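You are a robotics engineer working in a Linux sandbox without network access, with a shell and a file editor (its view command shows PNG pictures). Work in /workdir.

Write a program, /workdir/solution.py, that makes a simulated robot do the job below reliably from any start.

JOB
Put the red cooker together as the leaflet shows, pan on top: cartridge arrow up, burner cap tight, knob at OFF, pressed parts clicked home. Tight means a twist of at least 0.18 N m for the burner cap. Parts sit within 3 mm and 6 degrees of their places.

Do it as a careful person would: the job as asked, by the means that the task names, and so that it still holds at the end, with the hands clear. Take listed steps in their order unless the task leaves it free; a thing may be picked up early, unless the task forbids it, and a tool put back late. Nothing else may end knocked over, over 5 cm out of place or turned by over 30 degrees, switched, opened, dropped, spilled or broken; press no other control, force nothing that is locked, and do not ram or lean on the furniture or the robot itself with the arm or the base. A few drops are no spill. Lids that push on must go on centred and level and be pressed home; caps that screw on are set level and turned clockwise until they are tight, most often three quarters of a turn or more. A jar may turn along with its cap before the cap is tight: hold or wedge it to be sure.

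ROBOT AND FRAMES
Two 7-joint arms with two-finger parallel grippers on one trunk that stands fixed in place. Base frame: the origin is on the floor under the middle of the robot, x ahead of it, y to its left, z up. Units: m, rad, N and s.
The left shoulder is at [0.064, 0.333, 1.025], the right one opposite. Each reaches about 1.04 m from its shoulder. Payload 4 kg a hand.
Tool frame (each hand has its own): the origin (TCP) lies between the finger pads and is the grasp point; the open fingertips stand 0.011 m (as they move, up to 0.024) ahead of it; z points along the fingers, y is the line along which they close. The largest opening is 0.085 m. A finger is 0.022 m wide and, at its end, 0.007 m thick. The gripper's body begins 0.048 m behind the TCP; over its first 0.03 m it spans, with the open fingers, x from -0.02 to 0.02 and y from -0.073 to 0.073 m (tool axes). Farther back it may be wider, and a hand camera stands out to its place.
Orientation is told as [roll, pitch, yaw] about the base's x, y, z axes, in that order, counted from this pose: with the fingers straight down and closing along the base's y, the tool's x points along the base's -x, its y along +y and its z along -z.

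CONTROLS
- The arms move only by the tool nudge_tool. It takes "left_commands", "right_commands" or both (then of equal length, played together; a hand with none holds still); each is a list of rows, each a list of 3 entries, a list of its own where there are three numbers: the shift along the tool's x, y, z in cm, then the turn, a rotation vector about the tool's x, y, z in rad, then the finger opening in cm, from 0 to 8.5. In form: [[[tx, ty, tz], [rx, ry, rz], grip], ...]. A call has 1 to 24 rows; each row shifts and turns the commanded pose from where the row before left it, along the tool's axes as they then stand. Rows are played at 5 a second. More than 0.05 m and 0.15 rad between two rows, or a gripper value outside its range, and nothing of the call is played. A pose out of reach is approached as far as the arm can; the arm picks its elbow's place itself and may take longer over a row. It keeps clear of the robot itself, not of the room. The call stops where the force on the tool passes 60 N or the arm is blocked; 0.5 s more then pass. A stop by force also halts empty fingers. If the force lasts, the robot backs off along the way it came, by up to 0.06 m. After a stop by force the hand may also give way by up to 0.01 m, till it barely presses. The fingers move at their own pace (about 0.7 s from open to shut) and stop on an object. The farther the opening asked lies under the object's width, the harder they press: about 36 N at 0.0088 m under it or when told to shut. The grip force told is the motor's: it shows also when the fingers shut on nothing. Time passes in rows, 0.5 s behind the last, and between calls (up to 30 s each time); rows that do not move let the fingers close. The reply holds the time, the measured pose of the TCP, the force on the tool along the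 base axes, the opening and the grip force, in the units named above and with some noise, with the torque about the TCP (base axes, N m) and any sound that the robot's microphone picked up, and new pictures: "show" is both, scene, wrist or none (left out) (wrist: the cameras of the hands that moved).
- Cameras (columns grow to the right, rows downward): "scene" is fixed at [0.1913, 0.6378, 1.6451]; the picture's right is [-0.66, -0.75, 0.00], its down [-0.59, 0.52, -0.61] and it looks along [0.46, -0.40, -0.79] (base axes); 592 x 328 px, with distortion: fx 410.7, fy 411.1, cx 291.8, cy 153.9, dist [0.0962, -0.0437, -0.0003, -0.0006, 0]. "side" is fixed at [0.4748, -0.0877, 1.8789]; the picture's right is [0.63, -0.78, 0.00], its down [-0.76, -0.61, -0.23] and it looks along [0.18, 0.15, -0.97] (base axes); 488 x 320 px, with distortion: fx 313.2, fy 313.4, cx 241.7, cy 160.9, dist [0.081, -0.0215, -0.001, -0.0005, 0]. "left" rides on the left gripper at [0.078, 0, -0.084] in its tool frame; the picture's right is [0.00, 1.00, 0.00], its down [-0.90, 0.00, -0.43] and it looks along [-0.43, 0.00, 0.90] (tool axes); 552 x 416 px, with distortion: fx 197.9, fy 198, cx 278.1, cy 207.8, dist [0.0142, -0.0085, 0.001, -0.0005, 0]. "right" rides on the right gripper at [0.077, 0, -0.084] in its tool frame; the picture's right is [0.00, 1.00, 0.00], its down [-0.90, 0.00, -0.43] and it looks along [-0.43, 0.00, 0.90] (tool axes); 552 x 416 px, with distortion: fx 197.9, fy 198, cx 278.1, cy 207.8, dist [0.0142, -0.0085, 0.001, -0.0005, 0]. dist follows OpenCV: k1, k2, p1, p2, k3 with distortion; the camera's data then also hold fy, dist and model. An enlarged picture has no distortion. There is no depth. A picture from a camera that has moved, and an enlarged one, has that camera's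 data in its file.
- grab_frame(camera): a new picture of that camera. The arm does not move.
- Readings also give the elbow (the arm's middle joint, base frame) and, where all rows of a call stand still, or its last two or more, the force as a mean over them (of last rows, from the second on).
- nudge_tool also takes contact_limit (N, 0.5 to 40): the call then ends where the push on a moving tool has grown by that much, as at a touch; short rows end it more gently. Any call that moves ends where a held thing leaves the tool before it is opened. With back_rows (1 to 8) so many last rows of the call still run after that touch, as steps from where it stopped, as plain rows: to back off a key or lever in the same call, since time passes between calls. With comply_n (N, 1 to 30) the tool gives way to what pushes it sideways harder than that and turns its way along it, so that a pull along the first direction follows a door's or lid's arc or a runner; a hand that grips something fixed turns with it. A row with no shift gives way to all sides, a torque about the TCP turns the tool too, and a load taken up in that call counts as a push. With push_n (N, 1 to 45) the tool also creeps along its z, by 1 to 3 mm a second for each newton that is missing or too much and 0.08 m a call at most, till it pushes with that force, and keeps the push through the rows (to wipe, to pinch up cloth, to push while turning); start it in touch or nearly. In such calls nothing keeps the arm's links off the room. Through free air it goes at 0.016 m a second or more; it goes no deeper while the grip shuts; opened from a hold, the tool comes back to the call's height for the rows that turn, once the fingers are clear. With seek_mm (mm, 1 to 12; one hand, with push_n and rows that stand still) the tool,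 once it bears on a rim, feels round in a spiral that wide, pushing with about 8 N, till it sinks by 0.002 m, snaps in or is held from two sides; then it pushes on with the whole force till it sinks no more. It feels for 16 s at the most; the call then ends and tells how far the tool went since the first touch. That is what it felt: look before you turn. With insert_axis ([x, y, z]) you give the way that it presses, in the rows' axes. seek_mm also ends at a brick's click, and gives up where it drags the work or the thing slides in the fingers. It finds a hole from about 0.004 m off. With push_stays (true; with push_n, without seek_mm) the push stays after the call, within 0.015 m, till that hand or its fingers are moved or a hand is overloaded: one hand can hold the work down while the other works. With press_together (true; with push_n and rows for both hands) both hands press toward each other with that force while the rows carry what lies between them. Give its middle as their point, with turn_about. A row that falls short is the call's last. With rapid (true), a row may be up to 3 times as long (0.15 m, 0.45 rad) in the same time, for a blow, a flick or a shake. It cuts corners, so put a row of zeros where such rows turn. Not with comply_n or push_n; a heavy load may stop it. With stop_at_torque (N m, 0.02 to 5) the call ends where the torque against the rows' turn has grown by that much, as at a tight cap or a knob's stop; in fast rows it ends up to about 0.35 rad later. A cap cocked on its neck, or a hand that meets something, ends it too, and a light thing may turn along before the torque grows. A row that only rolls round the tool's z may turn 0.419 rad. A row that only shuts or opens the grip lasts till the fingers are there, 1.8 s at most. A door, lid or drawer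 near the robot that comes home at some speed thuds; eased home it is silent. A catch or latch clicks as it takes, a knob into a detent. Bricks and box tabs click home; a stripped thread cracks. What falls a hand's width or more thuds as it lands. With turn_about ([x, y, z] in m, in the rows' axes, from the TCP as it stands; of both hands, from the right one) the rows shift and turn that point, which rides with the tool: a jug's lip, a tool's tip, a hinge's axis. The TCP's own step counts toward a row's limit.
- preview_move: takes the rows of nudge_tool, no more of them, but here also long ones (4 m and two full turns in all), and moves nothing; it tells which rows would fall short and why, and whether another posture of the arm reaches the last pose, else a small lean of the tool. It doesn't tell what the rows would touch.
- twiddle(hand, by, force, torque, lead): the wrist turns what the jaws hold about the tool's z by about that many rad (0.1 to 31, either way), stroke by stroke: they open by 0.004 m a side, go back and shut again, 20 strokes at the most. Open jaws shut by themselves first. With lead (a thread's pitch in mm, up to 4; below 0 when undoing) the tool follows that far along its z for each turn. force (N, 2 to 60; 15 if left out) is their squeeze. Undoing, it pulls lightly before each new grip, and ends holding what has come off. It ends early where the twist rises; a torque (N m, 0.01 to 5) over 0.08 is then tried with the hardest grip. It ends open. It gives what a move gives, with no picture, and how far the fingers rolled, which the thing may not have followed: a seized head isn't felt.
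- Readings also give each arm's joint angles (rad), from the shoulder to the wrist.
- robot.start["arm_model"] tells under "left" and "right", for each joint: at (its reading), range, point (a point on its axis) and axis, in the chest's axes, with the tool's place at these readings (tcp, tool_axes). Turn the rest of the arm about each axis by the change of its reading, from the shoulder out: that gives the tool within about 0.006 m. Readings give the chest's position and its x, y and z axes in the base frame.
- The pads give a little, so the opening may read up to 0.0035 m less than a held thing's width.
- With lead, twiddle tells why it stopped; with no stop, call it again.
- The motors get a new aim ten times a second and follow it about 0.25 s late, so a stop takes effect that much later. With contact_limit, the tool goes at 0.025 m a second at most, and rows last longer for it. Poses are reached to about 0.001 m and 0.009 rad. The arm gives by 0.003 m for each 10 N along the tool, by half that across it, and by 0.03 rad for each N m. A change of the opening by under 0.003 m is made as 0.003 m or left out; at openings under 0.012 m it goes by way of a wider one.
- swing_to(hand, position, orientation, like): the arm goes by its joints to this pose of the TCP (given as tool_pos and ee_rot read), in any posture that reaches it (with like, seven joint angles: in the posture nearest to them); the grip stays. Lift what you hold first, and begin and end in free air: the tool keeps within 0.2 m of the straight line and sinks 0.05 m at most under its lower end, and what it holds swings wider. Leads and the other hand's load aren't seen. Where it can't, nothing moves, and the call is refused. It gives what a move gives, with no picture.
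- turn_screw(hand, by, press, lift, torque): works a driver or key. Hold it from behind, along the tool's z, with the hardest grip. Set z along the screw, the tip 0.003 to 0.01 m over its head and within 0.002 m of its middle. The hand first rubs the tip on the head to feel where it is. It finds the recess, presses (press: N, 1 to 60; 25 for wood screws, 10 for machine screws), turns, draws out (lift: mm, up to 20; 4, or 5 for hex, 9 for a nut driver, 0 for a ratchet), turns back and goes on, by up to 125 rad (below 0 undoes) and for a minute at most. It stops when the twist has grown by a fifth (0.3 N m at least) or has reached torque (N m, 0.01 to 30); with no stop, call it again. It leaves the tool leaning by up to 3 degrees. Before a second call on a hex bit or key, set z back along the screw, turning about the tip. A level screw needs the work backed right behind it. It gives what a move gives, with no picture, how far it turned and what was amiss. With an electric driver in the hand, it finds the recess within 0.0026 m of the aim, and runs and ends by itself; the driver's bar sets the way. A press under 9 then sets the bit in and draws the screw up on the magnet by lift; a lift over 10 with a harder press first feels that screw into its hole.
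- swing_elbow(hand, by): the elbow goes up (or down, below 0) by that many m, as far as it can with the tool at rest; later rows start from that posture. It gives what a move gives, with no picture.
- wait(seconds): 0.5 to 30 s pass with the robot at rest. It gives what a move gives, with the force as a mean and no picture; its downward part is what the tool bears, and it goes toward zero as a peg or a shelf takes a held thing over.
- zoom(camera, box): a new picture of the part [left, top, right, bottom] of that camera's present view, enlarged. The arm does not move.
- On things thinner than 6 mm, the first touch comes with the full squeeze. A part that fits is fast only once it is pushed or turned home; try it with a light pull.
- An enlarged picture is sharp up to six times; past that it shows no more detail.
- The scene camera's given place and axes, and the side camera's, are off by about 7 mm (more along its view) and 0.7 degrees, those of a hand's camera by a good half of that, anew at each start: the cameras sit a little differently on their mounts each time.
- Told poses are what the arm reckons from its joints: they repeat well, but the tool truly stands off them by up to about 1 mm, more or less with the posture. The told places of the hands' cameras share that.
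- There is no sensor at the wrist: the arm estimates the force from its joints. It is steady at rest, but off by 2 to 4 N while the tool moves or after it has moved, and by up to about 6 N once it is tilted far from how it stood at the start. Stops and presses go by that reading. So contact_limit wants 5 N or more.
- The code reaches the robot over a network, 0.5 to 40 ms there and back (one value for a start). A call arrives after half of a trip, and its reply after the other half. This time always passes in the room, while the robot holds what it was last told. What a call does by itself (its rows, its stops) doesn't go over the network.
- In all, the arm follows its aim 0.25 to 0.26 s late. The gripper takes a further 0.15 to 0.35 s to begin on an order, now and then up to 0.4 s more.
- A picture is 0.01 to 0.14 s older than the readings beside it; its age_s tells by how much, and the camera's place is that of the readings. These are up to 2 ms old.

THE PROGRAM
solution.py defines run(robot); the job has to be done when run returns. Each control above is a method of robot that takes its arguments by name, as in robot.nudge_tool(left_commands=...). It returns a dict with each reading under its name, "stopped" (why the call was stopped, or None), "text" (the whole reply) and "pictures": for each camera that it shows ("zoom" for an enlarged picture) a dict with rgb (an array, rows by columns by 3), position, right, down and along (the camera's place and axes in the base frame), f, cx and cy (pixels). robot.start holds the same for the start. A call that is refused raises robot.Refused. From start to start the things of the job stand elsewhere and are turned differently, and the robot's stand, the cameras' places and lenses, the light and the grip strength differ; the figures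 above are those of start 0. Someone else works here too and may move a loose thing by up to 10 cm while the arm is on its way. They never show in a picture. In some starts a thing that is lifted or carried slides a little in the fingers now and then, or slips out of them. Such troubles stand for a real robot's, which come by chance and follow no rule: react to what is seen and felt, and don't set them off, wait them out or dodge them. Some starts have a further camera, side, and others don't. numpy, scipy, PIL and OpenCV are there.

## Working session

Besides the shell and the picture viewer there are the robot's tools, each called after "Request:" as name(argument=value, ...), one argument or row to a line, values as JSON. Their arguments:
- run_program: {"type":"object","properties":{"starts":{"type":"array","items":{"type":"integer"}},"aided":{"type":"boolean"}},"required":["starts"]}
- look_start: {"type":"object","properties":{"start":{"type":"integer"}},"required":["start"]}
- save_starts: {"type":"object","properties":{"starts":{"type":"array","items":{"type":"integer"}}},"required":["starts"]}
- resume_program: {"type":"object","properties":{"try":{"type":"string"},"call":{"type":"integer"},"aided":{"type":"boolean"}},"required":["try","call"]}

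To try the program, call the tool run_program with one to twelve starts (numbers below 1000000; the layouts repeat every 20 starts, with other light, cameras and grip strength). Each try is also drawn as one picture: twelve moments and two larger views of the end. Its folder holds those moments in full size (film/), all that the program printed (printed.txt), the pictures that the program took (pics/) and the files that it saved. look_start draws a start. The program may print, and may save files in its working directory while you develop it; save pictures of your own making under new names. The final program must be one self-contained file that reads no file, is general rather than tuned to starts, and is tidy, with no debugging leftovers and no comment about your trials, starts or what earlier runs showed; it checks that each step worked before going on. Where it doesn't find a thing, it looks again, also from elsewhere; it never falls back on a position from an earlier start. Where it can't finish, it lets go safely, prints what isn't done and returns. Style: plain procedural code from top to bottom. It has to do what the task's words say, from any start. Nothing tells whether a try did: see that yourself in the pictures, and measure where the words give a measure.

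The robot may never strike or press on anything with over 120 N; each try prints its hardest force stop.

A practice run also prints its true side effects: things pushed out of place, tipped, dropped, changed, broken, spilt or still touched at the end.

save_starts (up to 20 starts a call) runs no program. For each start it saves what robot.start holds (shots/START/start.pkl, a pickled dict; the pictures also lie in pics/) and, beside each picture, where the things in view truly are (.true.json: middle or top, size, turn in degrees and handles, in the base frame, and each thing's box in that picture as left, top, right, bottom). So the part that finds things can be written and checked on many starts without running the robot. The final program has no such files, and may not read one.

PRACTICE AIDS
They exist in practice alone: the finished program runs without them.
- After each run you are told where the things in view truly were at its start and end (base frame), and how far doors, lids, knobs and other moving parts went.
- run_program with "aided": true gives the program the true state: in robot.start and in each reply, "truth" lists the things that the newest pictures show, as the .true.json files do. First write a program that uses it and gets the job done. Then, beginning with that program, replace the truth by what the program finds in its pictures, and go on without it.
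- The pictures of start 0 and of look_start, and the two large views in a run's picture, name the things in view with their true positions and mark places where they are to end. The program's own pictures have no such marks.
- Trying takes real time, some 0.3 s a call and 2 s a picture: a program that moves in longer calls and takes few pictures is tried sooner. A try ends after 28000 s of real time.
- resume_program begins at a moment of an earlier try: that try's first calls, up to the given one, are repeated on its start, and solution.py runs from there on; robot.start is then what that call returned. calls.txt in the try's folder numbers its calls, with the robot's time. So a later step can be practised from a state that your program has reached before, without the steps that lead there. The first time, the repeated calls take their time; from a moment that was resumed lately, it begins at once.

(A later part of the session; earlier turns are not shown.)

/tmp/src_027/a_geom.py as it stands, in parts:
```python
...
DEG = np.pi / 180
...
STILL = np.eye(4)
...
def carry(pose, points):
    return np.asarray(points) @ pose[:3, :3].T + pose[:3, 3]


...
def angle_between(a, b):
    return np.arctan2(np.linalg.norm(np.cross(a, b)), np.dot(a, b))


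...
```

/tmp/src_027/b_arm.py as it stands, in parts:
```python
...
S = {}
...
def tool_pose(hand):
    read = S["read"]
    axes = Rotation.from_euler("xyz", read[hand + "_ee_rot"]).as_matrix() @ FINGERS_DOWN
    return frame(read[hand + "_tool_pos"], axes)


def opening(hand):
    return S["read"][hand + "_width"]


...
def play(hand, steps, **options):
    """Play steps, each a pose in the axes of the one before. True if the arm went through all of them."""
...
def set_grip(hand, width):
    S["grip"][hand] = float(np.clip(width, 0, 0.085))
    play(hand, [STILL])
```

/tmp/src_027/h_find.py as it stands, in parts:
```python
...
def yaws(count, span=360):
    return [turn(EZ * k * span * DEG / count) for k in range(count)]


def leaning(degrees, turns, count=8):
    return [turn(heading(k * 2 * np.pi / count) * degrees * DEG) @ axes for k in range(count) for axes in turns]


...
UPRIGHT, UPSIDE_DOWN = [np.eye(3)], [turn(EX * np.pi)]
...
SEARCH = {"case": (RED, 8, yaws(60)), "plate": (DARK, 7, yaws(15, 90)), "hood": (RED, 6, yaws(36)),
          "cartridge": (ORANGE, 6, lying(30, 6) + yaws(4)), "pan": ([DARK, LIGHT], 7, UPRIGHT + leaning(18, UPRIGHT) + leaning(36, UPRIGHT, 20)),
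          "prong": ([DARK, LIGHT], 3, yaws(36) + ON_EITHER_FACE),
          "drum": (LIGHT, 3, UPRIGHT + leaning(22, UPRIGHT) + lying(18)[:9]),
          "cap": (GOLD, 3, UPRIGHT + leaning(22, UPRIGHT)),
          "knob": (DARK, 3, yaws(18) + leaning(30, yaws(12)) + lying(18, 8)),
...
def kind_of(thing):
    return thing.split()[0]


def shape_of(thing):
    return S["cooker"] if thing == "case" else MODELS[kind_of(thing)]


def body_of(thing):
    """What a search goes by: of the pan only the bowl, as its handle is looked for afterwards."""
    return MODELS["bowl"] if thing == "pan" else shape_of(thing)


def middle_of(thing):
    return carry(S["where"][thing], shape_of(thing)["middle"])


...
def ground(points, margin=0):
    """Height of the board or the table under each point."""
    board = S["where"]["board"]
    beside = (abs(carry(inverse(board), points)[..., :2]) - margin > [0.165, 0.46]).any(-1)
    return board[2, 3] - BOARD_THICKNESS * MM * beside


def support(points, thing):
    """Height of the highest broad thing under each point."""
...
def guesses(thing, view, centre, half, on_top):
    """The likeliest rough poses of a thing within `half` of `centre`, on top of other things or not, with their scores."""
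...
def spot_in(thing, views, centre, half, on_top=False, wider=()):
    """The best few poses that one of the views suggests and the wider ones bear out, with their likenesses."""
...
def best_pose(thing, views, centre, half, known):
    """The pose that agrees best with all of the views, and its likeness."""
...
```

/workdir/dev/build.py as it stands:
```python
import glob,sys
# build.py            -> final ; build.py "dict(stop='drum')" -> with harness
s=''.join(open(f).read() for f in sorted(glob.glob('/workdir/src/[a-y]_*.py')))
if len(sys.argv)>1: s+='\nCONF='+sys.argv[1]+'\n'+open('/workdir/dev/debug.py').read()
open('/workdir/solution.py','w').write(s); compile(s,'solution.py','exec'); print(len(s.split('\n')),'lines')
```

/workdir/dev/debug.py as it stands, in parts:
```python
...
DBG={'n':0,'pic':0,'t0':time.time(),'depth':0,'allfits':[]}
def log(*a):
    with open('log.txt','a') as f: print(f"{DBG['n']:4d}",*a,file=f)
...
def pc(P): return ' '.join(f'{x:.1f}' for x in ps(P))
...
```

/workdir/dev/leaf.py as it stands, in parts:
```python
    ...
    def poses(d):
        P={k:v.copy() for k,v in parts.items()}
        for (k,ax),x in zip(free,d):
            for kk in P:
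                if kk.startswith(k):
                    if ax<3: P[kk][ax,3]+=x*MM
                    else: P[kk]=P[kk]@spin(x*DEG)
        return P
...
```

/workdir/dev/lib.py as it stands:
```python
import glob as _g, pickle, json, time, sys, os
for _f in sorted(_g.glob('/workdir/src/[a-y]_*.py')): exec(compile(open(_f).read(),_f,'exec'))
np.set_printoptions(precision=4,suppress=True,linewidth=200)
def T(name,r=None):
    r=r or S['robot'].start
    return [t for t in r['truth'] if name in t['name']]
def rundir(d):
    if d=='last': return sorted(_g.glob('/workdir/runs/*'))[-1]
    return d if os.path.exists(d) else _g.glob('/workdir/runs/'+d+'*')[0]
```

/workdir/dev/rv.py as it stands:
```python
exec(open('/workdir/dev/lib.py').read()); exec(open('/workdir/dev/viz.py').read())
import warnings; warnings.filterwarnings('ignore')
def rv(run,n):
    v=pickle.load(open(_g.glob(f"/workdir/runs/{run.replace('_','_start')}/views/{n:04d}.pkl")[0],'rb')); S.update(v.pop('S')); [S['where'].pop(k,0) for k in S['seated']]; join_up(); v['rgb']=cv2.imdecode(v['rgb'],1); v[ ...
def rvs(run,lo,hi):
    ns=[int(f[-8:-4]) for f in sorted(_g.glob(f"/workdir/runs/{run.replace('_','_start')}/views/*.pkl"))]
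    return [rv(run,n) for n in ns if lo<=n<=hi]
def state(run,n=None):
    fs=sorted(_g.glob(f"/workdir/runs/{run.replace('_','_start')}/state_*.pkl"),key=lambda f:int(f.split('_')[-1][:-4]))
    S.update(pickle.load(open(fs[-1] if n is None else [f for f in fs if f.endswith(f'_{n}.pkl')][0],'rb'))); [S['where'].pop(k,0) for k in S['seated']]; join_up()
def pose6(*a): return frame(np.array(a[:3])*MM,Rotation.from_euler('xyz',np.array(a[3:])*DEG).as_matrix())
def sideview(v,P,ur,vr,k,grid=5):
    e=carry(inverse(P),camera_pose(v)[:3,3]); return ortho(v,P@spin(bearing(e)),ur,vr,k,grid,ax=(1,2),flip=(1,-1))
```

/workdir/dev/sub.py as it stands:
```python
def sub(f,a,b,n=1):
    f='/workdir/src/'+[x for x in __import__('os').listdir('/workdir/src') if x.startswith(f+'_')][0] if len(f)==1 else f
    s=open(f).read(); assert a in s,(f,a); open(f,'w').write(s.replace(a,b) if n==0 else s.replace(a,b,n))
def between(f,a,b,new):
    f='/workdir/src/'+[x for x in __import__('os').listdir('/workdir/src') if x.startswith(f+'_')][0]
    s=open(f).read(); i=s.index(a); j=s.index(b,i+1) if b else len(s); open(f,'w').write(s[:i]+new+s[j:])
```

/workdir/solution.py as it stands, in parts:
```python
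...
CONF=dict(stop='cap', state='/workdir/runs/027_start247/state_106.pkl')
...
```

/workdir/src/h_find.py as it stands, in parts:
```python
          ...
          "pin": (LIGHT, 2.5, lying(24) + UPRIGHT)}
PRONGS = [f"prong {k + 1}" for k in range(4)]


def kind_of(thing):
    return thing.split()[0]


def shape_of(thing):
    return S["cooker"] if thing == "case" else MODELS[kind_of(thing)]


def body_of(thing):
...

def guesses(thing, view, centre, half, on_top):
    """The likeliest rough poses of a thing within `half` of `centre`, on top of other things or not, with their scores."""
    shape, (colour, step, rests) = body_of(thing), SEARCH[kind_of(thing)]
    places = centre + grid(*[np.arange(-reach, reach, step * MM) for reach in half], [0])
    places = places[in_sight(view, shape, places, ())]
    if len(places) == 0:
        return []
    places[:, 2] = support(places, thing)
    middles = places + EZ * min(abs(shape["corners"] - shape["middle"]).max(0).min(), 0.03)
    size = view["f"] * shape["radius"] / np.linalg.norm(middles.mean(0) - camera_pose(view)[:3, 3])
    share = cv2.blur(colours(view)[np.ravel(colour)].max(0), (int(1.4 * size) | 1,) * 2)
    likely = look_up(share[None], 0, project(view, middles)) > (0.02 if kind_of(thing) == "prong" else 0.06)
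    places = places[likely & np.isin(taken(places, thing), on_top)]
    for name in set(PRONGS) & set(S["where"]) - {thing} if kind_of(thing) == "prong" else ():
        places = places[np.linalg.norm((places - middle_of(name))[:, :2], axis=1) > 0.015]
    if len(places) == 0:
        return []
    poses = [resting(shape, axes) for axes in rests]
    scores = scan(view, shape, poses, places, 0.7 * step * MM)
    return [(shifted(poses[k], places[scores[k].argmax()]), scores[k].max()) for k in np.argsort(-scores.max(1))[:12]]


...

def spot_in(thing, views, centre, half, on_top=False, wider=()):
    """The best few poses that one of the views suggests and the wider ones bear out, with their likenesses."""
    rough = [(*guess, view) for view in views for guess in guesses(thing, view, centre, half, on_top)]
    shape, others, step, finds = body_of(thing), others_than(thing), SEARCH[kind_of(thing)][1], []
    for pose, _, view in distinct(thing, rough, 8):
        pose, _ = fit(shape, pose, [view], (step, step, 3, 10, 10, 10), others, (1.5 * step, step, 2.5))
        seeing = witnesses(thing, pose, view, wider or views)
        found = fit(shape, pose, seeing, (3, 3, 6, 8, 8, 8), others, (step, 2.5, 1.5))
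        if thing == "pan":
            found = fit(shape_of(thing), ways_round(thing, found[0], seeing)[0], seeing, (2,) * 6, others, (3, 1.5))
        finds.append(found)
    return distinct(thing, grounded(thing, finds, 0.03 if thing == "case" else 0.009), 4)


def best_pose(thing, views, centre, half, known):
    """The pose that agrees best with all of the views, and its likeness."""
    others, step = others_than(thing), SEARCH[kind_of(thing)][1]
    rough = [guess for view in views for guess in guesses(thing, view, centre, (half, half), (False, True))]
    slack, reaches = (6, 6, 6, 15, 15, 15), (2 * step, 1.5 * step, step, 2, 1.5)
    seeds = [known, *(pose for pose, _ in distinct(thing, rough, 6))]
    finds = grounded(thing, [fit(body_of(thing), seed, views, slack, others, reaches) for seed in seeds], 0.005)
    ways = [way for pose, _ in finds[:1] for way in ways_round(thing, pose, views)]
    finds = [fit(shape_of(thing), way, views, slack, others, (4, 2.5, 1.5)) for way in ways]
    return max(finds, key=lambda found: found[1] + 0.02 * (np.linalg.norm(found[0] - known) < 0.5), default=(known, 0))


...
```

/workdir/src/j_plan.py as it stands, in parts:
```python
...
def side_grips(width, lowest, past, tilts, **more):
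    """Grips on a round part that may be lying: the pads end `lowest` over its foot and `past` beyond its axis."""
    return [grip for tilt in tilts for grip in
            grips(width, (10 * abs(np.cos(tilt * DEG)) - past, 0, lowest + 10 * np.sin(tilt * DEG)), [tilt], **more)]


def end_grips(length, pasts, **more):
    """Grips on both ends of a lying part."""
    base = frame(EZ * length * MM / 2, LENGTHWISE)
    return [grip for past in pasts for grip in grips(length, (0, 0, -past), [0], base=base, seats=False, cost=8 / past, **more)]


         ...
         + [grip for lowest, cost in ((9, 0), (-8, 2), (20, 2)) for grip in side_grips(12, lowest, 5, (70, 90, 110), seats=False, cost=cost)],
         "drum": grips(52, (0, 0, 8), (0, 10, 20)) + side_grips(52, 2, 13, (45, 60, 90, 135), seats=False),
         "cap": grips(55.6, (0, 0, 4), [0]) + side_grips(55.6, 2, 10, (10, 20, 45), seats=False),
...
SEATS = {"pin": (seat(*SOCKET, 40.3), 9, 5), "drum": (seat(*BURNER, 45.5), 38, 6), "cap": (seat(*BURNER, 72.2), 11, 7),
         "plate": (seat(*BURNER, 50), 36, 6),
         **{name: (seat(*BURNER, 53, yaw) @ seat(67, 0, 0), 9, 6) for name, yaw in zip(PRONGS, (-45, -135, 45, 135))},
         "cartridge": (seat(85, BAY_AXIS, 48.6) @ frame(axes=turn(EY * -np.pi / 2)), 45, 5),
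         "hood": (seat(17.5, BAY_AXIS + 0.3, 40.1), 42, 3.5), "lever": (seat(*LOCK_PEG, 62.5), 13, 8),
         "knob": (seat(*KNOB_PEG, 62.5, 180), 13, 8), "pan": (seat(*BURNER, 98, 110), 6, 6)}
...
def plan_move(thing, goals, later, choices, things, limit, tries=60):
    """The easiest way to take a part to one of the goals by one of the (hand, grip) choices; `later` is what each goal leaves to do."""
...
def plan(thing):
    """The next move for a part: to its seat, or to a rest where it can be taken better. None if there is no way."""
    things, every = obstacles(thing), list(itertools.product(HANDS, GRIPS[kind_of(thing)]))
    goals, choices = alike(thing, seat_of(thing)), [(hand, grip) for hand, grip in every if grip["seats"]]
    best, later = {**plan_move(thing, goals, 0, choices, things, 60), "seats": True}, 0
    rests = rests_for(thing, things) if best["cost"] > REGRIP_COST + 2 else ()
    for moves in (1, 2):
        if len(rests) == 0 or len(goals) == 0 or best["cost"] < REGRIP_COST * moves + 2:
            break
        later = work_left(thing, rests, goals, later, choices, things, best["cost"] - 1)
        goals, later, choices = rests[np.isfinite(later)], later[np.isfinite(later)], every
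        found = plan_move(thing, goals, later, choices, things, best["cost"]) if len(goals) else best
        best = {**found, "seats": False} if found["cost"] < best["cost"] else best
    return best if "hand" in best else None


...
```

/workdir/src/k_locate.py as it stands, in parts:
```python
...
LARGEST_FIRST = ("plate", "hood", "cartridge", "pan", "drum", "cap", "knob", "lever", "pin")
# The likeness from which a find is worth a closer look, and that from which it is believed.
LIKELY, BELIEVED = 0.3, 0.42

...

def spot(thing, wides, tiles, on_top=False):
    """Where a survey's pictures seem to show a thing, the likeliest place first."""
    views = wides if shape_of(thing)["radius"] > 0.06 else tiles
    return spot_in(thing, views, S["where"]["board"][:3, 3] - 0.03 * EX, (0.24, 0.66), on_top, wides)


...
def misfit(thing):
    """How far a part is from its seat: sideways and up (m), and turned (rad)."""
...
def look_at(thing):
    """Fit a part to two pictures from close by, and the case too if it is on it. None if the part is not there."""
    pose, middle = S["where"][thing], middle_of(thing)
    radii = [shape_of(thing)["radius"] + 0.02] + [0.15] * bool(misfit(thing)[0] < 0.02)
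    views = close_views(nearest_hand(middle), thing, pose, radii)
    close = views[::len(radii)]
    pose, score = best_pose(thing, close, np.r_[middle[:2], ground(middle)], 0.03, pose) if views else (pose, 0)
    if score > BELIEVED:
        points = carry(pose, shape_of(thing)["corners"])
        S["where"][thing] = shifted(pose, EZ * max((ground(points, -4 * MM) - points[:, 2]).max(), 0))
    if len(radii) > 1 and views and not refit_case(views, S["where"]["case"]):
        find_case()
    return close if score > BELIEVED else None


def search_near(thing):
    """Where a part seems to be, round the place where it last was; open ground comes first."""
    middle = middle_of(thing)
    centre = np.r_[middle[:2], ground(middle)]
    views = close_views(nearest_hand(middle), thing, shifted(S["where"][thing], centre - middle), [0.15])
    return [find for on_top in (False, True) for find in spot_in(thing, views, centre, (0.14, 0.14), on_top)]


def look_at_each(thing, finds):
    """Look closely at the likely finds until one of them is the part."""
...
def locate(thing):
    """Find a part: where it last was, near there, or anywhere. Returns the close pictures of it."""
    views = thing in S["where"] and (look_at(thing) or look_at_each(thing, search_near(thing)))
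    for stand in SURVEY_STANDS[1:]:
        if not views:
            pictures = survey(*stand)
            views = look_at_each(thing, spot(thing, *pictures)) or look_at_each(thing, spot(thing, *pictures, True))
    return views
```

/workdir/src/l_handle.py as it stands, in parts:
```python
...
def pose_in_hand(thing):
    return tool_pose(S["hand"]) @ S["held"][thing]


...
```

```bash
cd /workdir; python3 - <<'E'
exec(open('dev/sub.py').read())
sub('j','for moves in (1, 2):','for moves in (1, 2, 3):')
sub('j','plan_move(thing, goals, 0, choices, things, 60), "seats": True}','plan_move(thing, goals, 0, choices, things, 75), "seats": True}')
sub('j','side_grips(52, 2, 13, (45, 60, 90, 135), seats=False),','side_grips(52, 2, 13, (45, 60, 90, 135), seats=False) + end_grips(26, [2]),')
sub('h','''PRONGS = [f"prong {k + 1}" for k in range(4)]
''','''PRONGS = [f"prong {k + 1}" for k in range(4)]
# The passes of a search: whether the thing is taken to be over others, and whether to have tumbled into any attitude.
IN_THE_OPEN, ON_TOP, AT_REST, TUMBLED = ([False], False), ([True], False), ([False, True], False), ([False, True], True)


def attitudes(kind):
    """All the ways a part may have come to lean on something, coarsely."""
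    spins = {"cartridge": yaws(6), "plate": yaws(6, 90), "hood": yaws(20), "prong": yaws(18), "knob": yaws(12)}.get(kind, UPRIGHT)
    leans = range(12, 61, 12) if kind in ("plate", "hood", "pan") else range(18, 181, 18)
    return [axes for lean in leans for axes in leaning(lean, spins, 1 + int(22 * np.sin(lean * DEG)))]
''')
sub('h','''def guesses(thing, view, centre, half, on_top):
    """The likeliest rough poses of a thing within `half` of `centre`, on top of other things or not, with their scores."""
    shape, (colour, step, rests) = body_of(thing), SEARCH[kind_of(thing)]
''','''def guesses(thing, view, centre, half, manner):
    """The likeliest rough poses of a thing within `half` of `centre`, with their scores."""
    shape, (colour, step, rests), (on_top, tumbled) = body_of(thing), SEARCH[kind_of(thing)], manner
''')
sub('h','''    places[:, 2] = support(places, thing)
''','''    places[:, 2] = support(places, thing)
    if tumbled:
        rests, places = attitudes(kind_of(thing)), np.unique(np.r_[places, np.c_[places[:, :2], ground(places)]], axis=0)
''')
sub('h','def spot_in(thing, views, centre, half, on_top=False, wider=()):','def spot_in(thing, views, centre, half, manner=IN_THE_OPEN, wider=()):')
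sub('h','guesses(thing, view, centre, half, on_top)]','guesses(thing, view, centre, half, manner)]')
sub('h','def best_pose(thing, views, centre, half, known):','def best_pose(thing, views, centre, known, manner):')
sub('h','guesses(thing, view, centre, (half, half), (False, True))','guesses(thing, view, centre, (0.03, 0.03), manner)')
sub('k','def spot(thing, wides, tiles, on_top=False):','def spot(thing, wides, tiles, manner=IN_THE_OPEN):')
sub('k','(0.24, 0.66), on_top, wides)','(0.24, 0.66), manner, wides)')
sub('k','''    close = views[::len(radii)]
    pose, score = best_pose(thing, close, np.r_[middle[:2], ground(middle)], 0.03, pose) if views else (pose, 0)
''','''    close, score = views[::len(radii)], 0
    for manner in (AT_REST, TUMBLED):
        if views and score < CERTAIN:
            pose, score = best_pose(thing, close, np.r_[middle[:2], ground(middle)], pose, manner)
''')
sub('k','''# The likeness from which a find is worth a closer look, and that from which it is believed.
LIKELY, BELIEVED = 0.3, 0.42''','''# The likeness from which a find is worth a closer look, from which it is believed, and from which no better one is sought.
LIKELY, BELIEVED, CERTAIN = 0.3, 0.42, 0.55''')
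sub('k','''    return [find for on_top in (False, True) for find in spot_in(thing, views, centre, (0.14, 0.14), on_top)]''',
'''    return (find for manner in (IN_THE_OPEN, ON_TOP, TUMBLED) for find in spot_in(thing, views, centre, (0.16, 0.16), manner))''')
sub('k','''            views = look_at_each(thing, spot(thing, *pictures)) or look_at_each(thing, spot(thing, *pictures, True))''',
'''            views = look_at_each(thing, (find for manner in (IN_THE_OPEN, ON_TOP, TUMBLED) for find in spot(thing, *pictures, manner)))''')
E
cat dev/best.py; sed -n '/^def fit/,/^def scan/p' src/f_fit.py | head -70
```

```text
# replay the close looks: best.py run kinds...
exec(open('/workdir/dev/rv.py').read())
import re
def looks(r,kinds):
  for d in sorted(_g.glob(f'/workdir/runs/{r}_*')):
    run=r+'_'+d.split('start')[-1]
    for l in open(d+'/log.txt'):
        m=re.match(r'\s*(\d+) best (\w+( \d)?) (.*?) \|case (.*) \d+s',l)
        if not m or kind_of(m[2]) not in kinds: continue
        n,th=int(m[1]),m[2]; vs=rvs(run,n-9,n); on=misfit(th)[0]<0.02
        yield run,n,th,(vs[-4::2] if on else vs[-2:]),on,m[5]
if sys.argv[0].endswith('best.py'):
  for run,n,th,vs,on,old in looks(sys.argv[1],sys.argv[2:]):
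    mid=middle_of(th); P,sc=best_pose(th,vs,np.r_[mid[:2],ground(mid)],0.03,S['where'][th])
    print(run[4:],n,th,old,'->',P is not None and ' '.join(map(str,ps(inverse(S['where']['case'])@P))),round(sc,2),flush=True)
def fit(shape, pose, views, slack, others=(), reaches=(6, 3, 1.5), axes=np.eye(3), anchor=None, pivot=None):
    """Refine a pose on the views' edges. `slack` gives its leeway from `anchor` along and about `axes` at `pivot` (mm, degrees).

    Earlier views may shift a little against the last, as the arm's readings do. Returns the pose and its likeness.
    """
    anchor, pivot = pose if anchor is None else anchor, shape["middle"] if pivot is None else pivot
    leeway = np.r_[np.multiply(slack, [MM] * 3 + [DEG] * 3), np.full(3 * len(views) - 3, 0.5 * MM), np.full(3, 1e-6)]
    drift = np.zeros((len(views), 3))
    for reach in reaches:
        middle, measures, slopes = carry(pose, pivot), [], []
        for k, view in enumerate(views):
            measure = measure_edges(view, shape, shifted(pose, drift[k]), others, reach * MM)
            if measure:
                slope = np.zeros((len(measure["ways"]), len(leeway)))
                slope[:, :6] = leverage(measure, middle, axes)
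                slope[:, 6 + 3 * k:9 + 3 * k] = measure["ways"]
                measures.append(measure)
                slopes.append(slope)
        if not measures:
            return pose, 0.0
        prior = np.r_[(middle - carry(anchor, pivot)) @ axes, turn_vector(pose @ inverse(anchor)) @ axes, drift.ravel()]
        change = solve_edges(measures, slopes, leeway, prior, reach * MM)
        pose = nudged(pose, change[:6], middle, axes)
        drift += change[6:].reshape(-1, 3)
    return pose, likeness(shape, [shifted(pose, shift) for shift in drift], views, others)


def edge_maps(view, tolerance):
    """For eight directions, how strong an edge lies within `tolerance` pixels of each pixel."""
    reach = int(np.clip(round(tolerance), 1, 25))
    across, down = (cv2.Sobel(shades(view), cv2.CV_32F, dx, 1 - dx, scale=0.25) for dx in (1, 0))
    xx, xy, yy = (np.einsum("ijk,ijk->ij", a, b) for a, b in ((across, across), (across, down), (down, down)))
    angles = np.arange(8, dtype=np.float32)[:, None, None] * np.float32(np.pi / 8)
    power = np.maximum(np.cos(angles) ** 2 * xx + np.sin(2 * angles) * xy + np.sin(angles) ** 2 * yy, 0)
    strength = as_bytes(power / (power + 0.17 ** 2) * np.square(np.square(power / (power.max(0) + 1e-9))))
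    disc = cv2.getStructuringElement(cv2.MORPH_ELLIPSE, (2 * reach + 1,) * 2)
    return np.array([cv2.blur(cv2.dilate(layer, disc), (reach | 1,) * 2) for layer in strength])


def scan(view, shape, poses, shifts, tolerance):
```

```bash
cd /workdir; cat > dev/best.py <<'E'
# replay the close looks: best.py run kinds...
exec(open('/workdir/dev/rv.py').read())
import re
def looks(r,kinds):
  for d in sorted(_g.glob(f'/workdir/runs/{r}*')):
    run=d.split('/')[-1].replace('start','')
    for l in open(d+'/log.txt'):
        m=re.match(r'\s*(\d+) best (\w+( \d)?) (.*?) \|case (.*) \d+s',l)
        if not m or (kinds and kind_of(m[2]) not in kinds): continue
        if max(map(float,m[5].split()[6:]))>0.56: continue
        n,th=int(m[1]),m[2]; vs=rvs(run,n-9,n); on=misfit(th)[0]<0.02
        yield run,n,th,(vs[-4::2] if on else vs[-2:]),on,m[5]
if sys.argv[0].endswith('best.py'):
  for run,n,th,vs,on,old in looks(sys.argv[1],sys.argv[2:]):
    mid=middle_of(th); c=np.r_[mid[:2],ground(mid)]; P,sc=best_pose(th,vs,c,S['where'][th],AT_REST); t=time.time(); Q,s2=best_pose(th,vs,c,P,TUMBLED)
    m=shape_of(th)['middle']
    print(run[4:],n,th,'%.2f %.2f'%(sc,s2),'d %.1f'%(np.linalg.norm(carry(P,m)-carry(Q,m))*1e3),'ax %.0f'%(angle_between(P[:3,2],Q[:3,2])/DEG),'%.0fs'%(time.time()-t),flush=True)
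E
export OMP_NUM_THREADS=1; (timeout 570 python3 dev/best.py 026 > /tmp/b1.txt 2>&1 & (for s in 243 246 251 252 253 254; do timeout 200 python3 dev/best.py 027_start$s; done) > /tmp/b2.txt 2>&1; wait); cat /tmp/b1.txt /tmp/b2.txt | wc -l;  cat /tmp/b1.txt /tmp/b2.txt | awk '{ if ($(NF-3)>1.5 || $(NF-1)>4 || $NF+0>15) print }' | paste - - | cut -c1-150
```

```text
70
245 596 knob 0.41 0.44 d 1.6 ax 6 6s	245 600 knob 0.30 0.36 d 8.6 ax 21 5s
248 508 hood 0.23 0.28 d 31.6 ax 57 3s	248 592 lever 0.12 0.12 d 2.5 ax 12 0s
250 150 cap 0.04 0.06 d 25.5 ax 67 0s	246 376 cartridge 0.15 0.16 d 5.6 ax 6 0s
246 386 cartridge 0.21 0.28 d 18.8 ax 38 2s	246 390 cartridge 0.21 0.15 d 28.5 ax 52 2s
246 421 cartridge 0.30 0.73 d 38.8 ax 146 2s	246 425 cartridge 0.26 0.83 d 18.0 ax 27 2s
246 429 cartridge 0.29 0.82 d 11.4 ax 26 2s	246 433 cartridge 0.27 0.52 d 4.4 ax 6 2s
246 469 cartridge 0.26 0.65 d 28.4 ax 26 2s	246 473 cartridge 0.28 0.25 d 16.9 ax 58 2s
246 477 cartridge 0.24 0.82 d 13.1 ax 30 2s	251 800 pan 0.22 0.52 d 105.1 ax 40 1s
251 837 pan 0.22 0.21 d 80.1 ax 77 1s	
```

```bash
cd /workdir; cat >> dev/debug.py <<'E'
_follow=follow
def follow(hand,poses,rest=1,**o):
    if 'drops' in CONF and 'todo' not in DBG:
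        k=int(os.getcwd().split('start')[-1].split('/')[0]) if 'start' in os.getcwd() else 0
        DBG['rng']=np.random.default_rng(k or int(abs(sum(S['robot'].start['left_joint angles']))*1e3)+int(S['robot'].start['pictures']['scene']['rgb'].sum()%1000))
        DBG['todo']=list(CONF['drops'].get(k) or DBG['rng'].choice(list(SEATS),3,replace=False)); log('DROPS',os.getcwd(),DBG['todo'])
    th=next(iter(S['held']),None)
    if th in DBG.get('todo',()) and not o and np.linalg.norm(poses[-1][:3,3]-tool_pose(hand)[:3,3])>0.09:
        DBG['todo'].remove(th); _follow(hand,poses[:1+int(DBG['rng'].uniform(0.15,0.95)*len(poses))]); g=S['grip'][hand]
        log('  TEST DROP',th,pc(pose_in_hand(th))); set_grip(hand,min(opening(hand)+0.012,0.085)); play(hand,[STILL]*2); set_grip(hand,g); return False
    return _follow(hand,poses,rest,**o)
E
python3 dev/build.py "dict(go_on=True,drops={263:['drum','prong 1','knob'],266:['cap','prong 3','hood'],267:['plate','cartridge','lever'],269:['pin','prong 2','pan'],271:['drum','cartridge','pan'],275:['cap','prong 4','knob'],256:['pin','hood','lever'],257:['plate','prong 1','cartridge']})"
```

```text
2016 lines
```

Request:
run_program(
  starts=[263,266,267,269,271,275,256,257],
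)

```text
start 263: the program ran to its end; ended at 1237 s after 669 calls; force stops 0; side effects: none; picture: runs/029_start263/film.png
truly, at the start (base frame, m): red cooker case middle [0.685, 0.075, 0.794], turned -90.0 degrees; burner drum middle [0.531, 0.528, 0.765], turned -173.0 degrees; square drip plate middle [0.725, 0.481, 0.759], turned 102.0 degrees; pan prong middle [0.815, 0.286, 0.777], turned -90.0 degrees; pan prong middle [0.77, 0.286, 0.777], turned -90.0 degrees; pan prong middle [0.725, 0.286, 0.777], turned -90.0 degrees; pan prong middle [0.68, 0.286, 0.777], turned -90.0 degrees; short orange cartridge middle [0.599, -0.183, 0.786], turned 180.0 degrees; cartridge hood middle [0.76, -0.165, 0.783], turned 90.0 degrees; little custard pan middle [0.716, -0.31, 0.801], turned 180.0 degrees; spark pin middle [0.634, 0.341, 0.758], turned -149.0 degrees; burner cap middle [0.551, 0.409, 0.76], turned 11.0 degrees; pointer knob middle [0.56, 0.34, 0.766], turned -40.0 degrees; lever grip middle [0.505, 0.304, 0.749], turned -66.0 degrees; cooker board middle [0.685, 0.08, 0.763], turned -90.0 degrees
truly, at the end (base frame, m): red cooker case middle [0.685, 0.075, 0.794], turned -90.0 degrees; burner drum middle [0.685, 0.13, 0.811], turned -159.0 degrees; square drip plate middle [0.685, 0.131, 0.809], turned 180.0 degrees; pan prong middle [0.638, 0.177, 0.83], turned 135.0 degrees; pan prong middle [0.733, 0.178, 0.83], turned 45.0 degrees; pan prong middle [0.637, 0.083, 0.83], turned -135.0 degrees; pan prong middle [0.732, 0.083, 0.83], turned -45.0 degrees; short orange cartridge middle [0.703, -0.02, 0.8], turned 90.0 degrees; cartridge hood middle [0.702, -0.019, 0.823], turned -89.0 degrees; little custard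 pan middle [0.667, 0.181, 0.899], turned 109.0 degrees; spark pin middle [0.648, 0.13, 0.812], turned -38.0 degrees; burner cap middle [0.685, 0.13, 0.832], turned -3.0 degrees; pointer knob middle [0.608, -0.042, 0.828], turned -90.0 degrees; lever grip middle [0.606, 0.01, 0.826], turned 35.0 degrees
The cooker is put together.
[]

start 266: the program ran to its end; ended at 1426 s after 782 calls; force stops 0; side effects: none; picture: runs/029_start266/film.png
truly, at the start (base frame, m): red cooker case middle [0.691, 0.08, 0.794], turned -91.0 degrees; burner drum middle [0.521, 0.566, 0.759], turned 30.0 degrees; square drip plate middle [0.771, 0.514, 0.759], turned -158.0 degrees; pan prong middle [0.823, 0.29, 0.777], turned -91.0 degrees; pan prong middle [0.778, 0.29, 0.777], turned -91.0 degrees; pan prong middle [0.733, 0.291, 0.777], turned -91.0 degrees; pan prong middle [0.688, 0.291, 0.777], turned -91.0 degrees; short orange cartridge middle [0.603, -0.177, 0.786], turned 179.0 degrees; cartridge hood middle [0.764, -0.161, 0.783], turned 89.0 degrees; little custard pan middle [0.756, -0.374, 0.801], turned -73.0 degrees; spark pin middle [0.846, 0.268, 0.758], turned 144.0 degrees; burner cap middle [0.584, 0.421, 0.76], turned -91.0 degrees; pointer knob middle [0.512, 0.235, 0.76], turned -148.0 degrees; lever grip middle [0.516, 0.081, 0.749], turned -91.0 degrees; cooker board middle [0.691, 0.085, 0.763], turned -91.0 degrees
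truly, at the end (base frame, m): red cooker case middle [0.691, 0.08, 0.794], turned -91.0 degrees; burner drum middle [0.692, 0.135, 0.811], turned -29.0 degrees; square drip plate middle [0.692, 0.136, 0.809], turned -90.0 degrees; pan prong middle [0.644, 0.182, 0.83], turned 135.0 degrees; pan prong middle [0.749, 0.308, 0.762], turned -132.0 degrees; pan prong middle [0.644, 0.088, 0.83], turned -135.0 degrees; pan prong middle [0.738, 0.086, 0.83], turned -45.0 degrees; short orange cartridge middle [0.708, -0.015, 0.8], turned 89.0 degrees; cartridge hood middle [0.708, -0.014, 0.823], turned -90.0 degrees; little custard pan middle [0.794, 0.185, 0.835], turned 54.0 degrees; spark pin middle [0.655, 0.135, 0.812], turned 79.0 degrees; burner cap middle [0.692, 0.135, 0.832], turned -22.0 degrees; pointer knob middle [0.613, -0.036, 0.828], turned -90.0 degrees; lever grip middle [0.611, 0.016, 0.826], turned 83.0 degrees
Not done: prong 3, pan
['prong 3 FAILED', 'pan FAILED']

start 267: the program ran to its end; ended at 228 s after 99 calls; force stops 0; side effects: none; picture: runs/029_start267/film.png
truly, at the start (base frame, m): red cooker case middle [0.689, 0.042, 0.794], turned -90.0 degrees; burner drum middle [0.565, 0.499, 0.765], turned 64.0 degrees; square drip plate middle [0.766, 0.458, 0.759], turned -144.0 degrees; pan prong middle [0.818, 0.253, 0.777], turned -90.0 degrees; pan prong middle [0.773, 0.253, 0.777], turned -90.0 degrees; pan prong middle [0.728, 0.253, 0.777], turned -90.0 degrees; pan prong middle [0.683, 0.253, 0.777], turned -90.0 degrees; short orange cartridge middle [0.604, -0.216, 0.786], turned -180.0 degrees; cartridge hood middle [0.762, -0.215, 0.783], turned 71.0 degrees; little custard pan middle [0.737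, -0.401, 0.801], turned 15.0 degrees; spark pin middle [0.624, 0.269, 0.758], turned -91.0 degrees; burner cap middle [0.534, 0.383, 0.76], turned 39.0 degrees; pointer knob middle [0.489, 0.247, 0.756], turned 97.0 degrees; lever grip middle [0.645, 0.231, 0.761], turned 155.0 degrees; cooker board middle [0.689, 0.047, 0.763], turned -90.0 degrees
truly, at the end (base frame, m): red cooker case middle [0.689, 0.042, 0.794], turned -90.0 degrees; burner drum middle [0.565, 0.499, 0.765], turned 64.0 degrees; square drip plate middle [0.766, 0.458, 0.759], turned -144.0 degrees; pan prong middle [0.818, 0.253, 0.777], turned -90.0 degrees; pan prong middle [0.773, 0.253, 0.777], turned -90.0 degrees; pan prong middle [0.728, 0.253, 0.777], turned -90.0 degrees; pan prong middle [0.683, 0.253, 0.777], turned -90.0 degrees; short orange cartridge middle [0.604, -0.216, 0.786], turned -180.0 degrees; cartridge hood middle [0.762, -0.215, 0.783], turned 71.0 degrees; little custard pan middle [0.737, -0.401, 0.801], turned 15.0 degrees; spark pin middle [0.614, 0.089, 0.798], turned 174.0 degrees; burner cap middle [0.534, 0.383, 0.76], turned 39.0 degrees; pointer knob middle [0.489, 0.247, 0.756], turned 97.0 degrees; lever grip middle [0.645, 0.231, 0.761], turned 155.0 degrees
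A call was refused: it found no way there; nothing moved
Not done: pin, drum, cap, plate, prong 1, prong 2, prong 3, prong 4, cartridge, hood, lever, knob, pan
[]

start 269: the program ran to its end; ended at 2027 s after 1052 calls; force stops 0; side effects: none; picture: runs/029_start269/film.png
truly, at the start (base frame, m): red cooker case middle [0.677, 0.125, 0.794], turned -89.0 degrees; burner drum middle [0.554, 0.6, 0.761], turned 3.0 degrees; square drip plate middle [0.733, 0.491, 0.759], turned -89.0 degrees; pan prong middle [0.804, 0.338, 0.777], turned -89.0 degrees; pan prong middle [0.759, 0.337, 0.777], turned -89.0 degrees; pan prong middle [0.714, 0.336, 0.777], turned -89.0 degrees; pan prong middle [0.669, 0.336, 0.777], turned -89.0 degrees; short orange cartridge middle [0.595, -0.134, 0.786], turned -179.0 degrees; cartridge hood middle [0.755, -0.114, 0.783], turned 91.0 degrees; little custard pan middle [0.766, -0.315, 0.801], turned -158.0 degrees; spark pin middle [0.69, 0.337, 0.758], turned 151.0 degrees; burner cap middle [0.511, 0.458, 0.76], turned -105.0 degrees; pointer knob middle [0.581, 0.392, 0.766], turned 47.0 degrees; lever grip middle [0.558, 0.338, 0.761], turned 71.0 degrees; cooker board middle [0.677, 0.13, 0.763], turned -89.0 degrees
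truly, at the end (base frame, m): red cooker case middle [0.676, 0.125, 0.794], turned -89.0 degrees; burner drum middle [0.674, 0.181, 0.811], turned -132.0 degrees; square drip plate middle [0.673, 0.182, 0.809], turned -179.0 degrees; pan prong middle [0.625, 0.196, 0.814], turned -178.0 degrees; pan prong middle [0.721, 0.229, 0.83], turned 46.0 degrees; pan prong middle [0.652, 0.228, 0.813], turned -103.0 degrees; pan prong middle [0.721, 0.135, 0.83], turned -44.0 degrees; short orange cartridge middle [0.695, 0.031, 0.8], turned 91.0 degrees; cartridge hood middle [0.695, 0.032, 0.823], turned -88.0 degrees; little custard pan middle [0.452, 0.146, 0.043], turned -33.0 degrees; spark pin middle [0.706, 0.067, 0.772], turned 80.0 degrees; burner cap middle [0.674, 0.18, 0.832], turned -40.0 degrees; pointer knob middle [0.601, 0.007, 0.828], turned -88.0 degrees; lever grip middle [0.598, 0.059, 0.826], turned 15.0 degrees
Not done: pin, prong 2, prong 4, pan
['pin FAILED', 'prong 2 FAILED', 'prong 4 FAILED', 'pan FAILED']

start 271: the program ran to its end; ended at 1527 s after 819 calls; force stops 0; side effects: none; picture: runs/029_start271/film.png
truly, at the start (base frame, m): red cooker case middle [0.682, 0.073, 0.794], turned -89.0 degrees; burner drum middle [0.578, 0.556, 0.76], turned 89.0 degrees; square drip plate middle [0.716, 0.48, 0.759], turned -92.0 degrees; pan prong middle [0.81, 0.285, 0.777], turned -89.0 degrees; pan prong middle [0.765, 0.285, 0.777], turned -89.0 degrees; pan prong middle [0.72, 0.284, 0.777], turned -89.0 degrees; pan prong middle [0.675, 0.284, 0.777], turned -89.0 degrees; short orange cartridge middle [0.599, -0.186, 0.786], turned -179.0 degrees; cartridge hood middle [0.783, -0.168, 0.783], turned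 84.0 degrees; little custard pan middle [0.655, -0.391, 0.801], turned -90.0 degrees; spark pin middle [0.519, 0.102, 0.758], turned 147.0 degrees; burner cap middle [0.569, 0.412, 0.76], turned -89.0 degrees; pointer knob middle [0.53, 0.276, 0.766], turned -43.0 degrees; lever grip middle [0.494, 0.209, 0.749], turned 20.0 degrees; cooker board middle [0.682, 0.078, 0.763], turned -89.0 degrees
truly, at the end (base frame, m): red cooker case middle [0.683, 0.073, 0.794], turned -89.0 degrees; burner drum middle [0.593, 0.249, 0.778], turned 155.0 degrees; square drip plate middle [0.683, 0.129, 0.809], turned -89.0 degrees; pan prong middle [0.636, 0.176, 0.83], turned 136.0 degrees; pan prong middle [0.73, 0.177, 0.83], turned 45.0 degrees; pan prong middle [0.636, 0.081, 0.83], turned -135.0 degrees; pan prong middle [0.731, 0.082, 0.83], turned -44.0 degrees; short orange cartridge middle [0.702, -0.022, 0.8], turned 91.0 degrees; cartridge hood middle [0.703, -0.02, 0.823], turned -89.0 degrees; little custard pan middle [0.664, 0.179, 0.899], turned 111.0 degrees; spark pin middle [0.646, 0.128, 0.812], turned -123.0 degrees; burner cap middle [0.682, 0.128, 0.832], turned -54.0 degrees; pointer knob middle [0.607, -0.045, 0.828], turned -89.0 degrees; lever grip middle [0.604, 0.007, 0.826], turned 49.0 degrees
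Not done: drum
['drum FAILED']

start 275: the program ran to its end; ended at 1248 s after 680 calls; force stops 0; side effects: none; picture: runs/029_start275/film.png
truly, at the start (base frame, m): red cooker case middle [0.688, 0.099, 0.794], turned -91.0 degrees; burner drum middle [0.619, 0.518, 0.765], turned -7.0 degrees; square drip plate middle [0.78, 0.486, 0.759], turned 2.0 degrees; pan prong middle [0.821, 0.308, 0.777], turned -91.0 degrees; pan prong middle [0.776, 0.309, 0.777], turned -91.0 degrees; pan prong middle [0.731, 0.309, 0.777], turned -91.0 degrees; pan prong middle [0.686, 0.31, 0.777], turned -91.0 degrees; short orange cartridge middle [0.6, -0.157, 0.786], turned 179.0 degrees; cartridge hood middle [0.76, -0.142, 0.783], turned 89.0 degrees; little custard pan middle [0.728, -0.41, 0.779], turned -70.0 degrees; spark pin middle [0.659, 0.284, 0.758], turned -127.0 degrees; burner cap middle [0.55, 0.44, 0.76], turned 104.0 degrees; pointer knob middle [0.601, 0.288, 0.766], turned 135.0 degrees; lever grip middle [0.51, 0.035, 0.749], turned 3.0 degrees; cooker board middle [0.689, 0.104, 0.763], turned -91.0 degrees
truly, at the end (base frame, m): red cooker case middle [0.689, 0.099, 0.794], turned -91.0 degrees; burner drum middle [0.69, 0.154, 0.811], turned 7.0 degrees; square drip plate middle [0.69, 0.153, 0.809], turned -91.0 degrees; pan prong middle [0.643, 0.201, 0.83], turned 135.0 degrees; pan prong middle [0.738, 0.199, 0.83], turned 45.0 degrees; pan prong middle [0.643, 0.107, 0.83], turned -136.0 degrees; pan prong middle [0.737, 0.105, 0.83], turned -45.0 degrees; short orange cartridge middle [0.706, 0.004, 0.8], turned 89.0 degrees; cartridge hood middle [0.705, 0.004, 0.823], turned -91.0 degrees; little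 custard pan middle [0.672, 0.203, 0.899], turned 110.0 degrees; spark pin middle [0.653, 0.154, 0.812], turned 122.0 degrees; burner cap middle [0.689, 0.154, 0.832], turned 151.0 degrees; pointer knob middle [0.61, -0.017, 0.828], turned -90.0 degrees; lever grip middle [0.609, 0.035, 0.826], turned 58.0 degrees
The cooker is put together.
[]

start 256: the program ran to its end; ended at 1644 s after 781 calls; force stops 0; side effects: none; picture: runs/029_start256/film.png
truly, at the start (base frame, m): red cooker case middle [0.688, 0.164, 0.794], turned -92.0 degrees; burner drum middle [0.527, 0.616, 0.762], turned -34.0 degrees; square drip plate middle [0.785, 0.605, 0.759], turned 154.0 degrees; pan prong middle [0.825, 0.371, 0.777], turned -92.0 degrees; pan prong middle [0.78, 0.373, 0.777], turned -92.0 degrees; pan prong middle [0.735, 0.374, 0.777], turned -92.0 degrees; pan prong middle [0.69, 0.375, 0.777], turned -92.0 degrees; short orange cartridge middle [0.595, -0.09, 0.786], turned 178.0 degrees; cartridge hood middle [0.74, -0.068, 0.783], turned -85.0 degrees; little custard pan middle [0.769, -0.327, 0.779], turned 9.0 degrees; spark pin middle [0.526, 0.172, 0.758], turned 15.0 degrees; burner cap middle [0.61, 0.531, 0.76], turned 101.0 degrees; pointer knob middle [0.555, 0.362, 0.766], turned -142.0 degrees; lever grip middle [0.489, 0.338, 0.749], turned -98.0 degrees; cooker board middle [0.688, 0.169, 0.763], turned -92.0 degrees
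truly, at the end (base frame, m): red cooker case middle [0.687, 0.164, 0.794], turned -91.0 degrees; burner drum middle [0.688, 0.218, 0.811], turned -176.0 degrees; square drip plate middle [0.689, 0.219, 0.809], turned 178.0 degrees; pan prong middle [0.643, 0.268, 0.83], turned 133.0 degrees; pan prong middle [0.738, 0.265, 0.83], turned 43.0 degrees; pan prong middle [0.639, 0.173, 0.83], turned -137.0 degrees; pan prong middle [0.734, 0.17, 0.83], turned -47.0 degrees; short orange cartridge middle [0.703, 0.069, 0.8], turned 89.0 degrees; cartridge hood middle [0.589, -0.058, 0.802], turned 71.0 degrees; little custard pan middle [0.67, 0.271, 0.899], turned 109.0 degrees; spark pin middle [0.652, 0.22, 0.812], turned -27.0 degrees; burner cap middle [0.688, 0.219, 0.832], turned 92.0 degrees; pointer knob middle [0.607, 0.049, 0.828], turned -91.0 degrees; lever grip middle [0.606, 0.101, 0.826], turned -64.0 degrees
Not done: hood
['hood FAILED']

start 257: the program ran to its end; ended at 1382 s after 748 calls; force stops 0; side effects: none; picture: runs/029_start257/film.png
truly, at the start (base frame, m): red cooker case middle [0.696, 0.038, 0.794], turned -90.0 degrees; burner drum middle [0.579, 0.496, 0.765], turned 119.0 degrees; square drip plate middle [0.77, 0.444, 0.759], turned 21.0 degrees; pan prong middle [0.826, 0.249, 0.777], turned -90.0 degrees; pan prong middle [0.781, 0.249, 0.777], turned -90.0 degrees; pan prong middle [0.736, 0.249, 0.777], turned -90.0 degrees; pan prong middle [0.691, 0.249, 0.777], turned -90.0 degrees; short orange cartridge middle [0.611, -0.22, 0.786], turned 180.0 degrees; cartridge hood middle [0.742, -0.219, 0.783], turned 83.0 degrees; little custard pan middle [0.701, -0.395, 0.801], turned 16.0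 degrees; spark pin middle [0.623, 0.283, 0.758], turned -146.0 degrees; burner cap middle [0.57, 0.36, 0.76], turned -105.0 degrees; pointer knob middle [0.518, 0.235, 0.76], turned 153.0 degrees; lever grip middle [0.656, 0.294, 0.761], turned -171.0 degrees; cooker board middle [0.696, 0.043, 0.763], turned -90.0 degrees
truly, at the end (base frame, m): red cooker case middle [0.696, 0.038, 0.794], turned -90.0 degrees; burner drum middle [0.695, 0.092, 0.811], turned 154.0 degrees; square drip plate middle [0.695, 0.093, 0.809], turned -180.0 degrees; pan prong middle [0.648, 0.14, 0.83], turned 135.0 degrees; pan prong middle [0.743, 0.14, 0.83], turned 45.0 degrees; pan prong middle [0.648, 0.046, 0.83], turned -134.0 degrees; pan prong middle [0.743, 0.045, 0.83], turned -45.0 degrees; short orange cartridge middle [0.714, -0.057, 0.8], turned 90.0 degrees; cartridge hood middle [0.715, -0.057, 0.823], turned -90.0 degrees; little custard pan middle [0.676, 0.143, 0.899], turned 110.0 degrees; spark pin middle [0.659, 0.093, 0.812], turned -124.0 degrees; burner cap middle [0.696, 0.093, 0.832], turned 21.0 degrees; pointer knob middle [0.619, -0.079, 0.828], turned -90.0 degrees; lever grip middle [0.617, -0.027, 0.826], turned 77.0 degrees
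The cooker is put together.
[]
```

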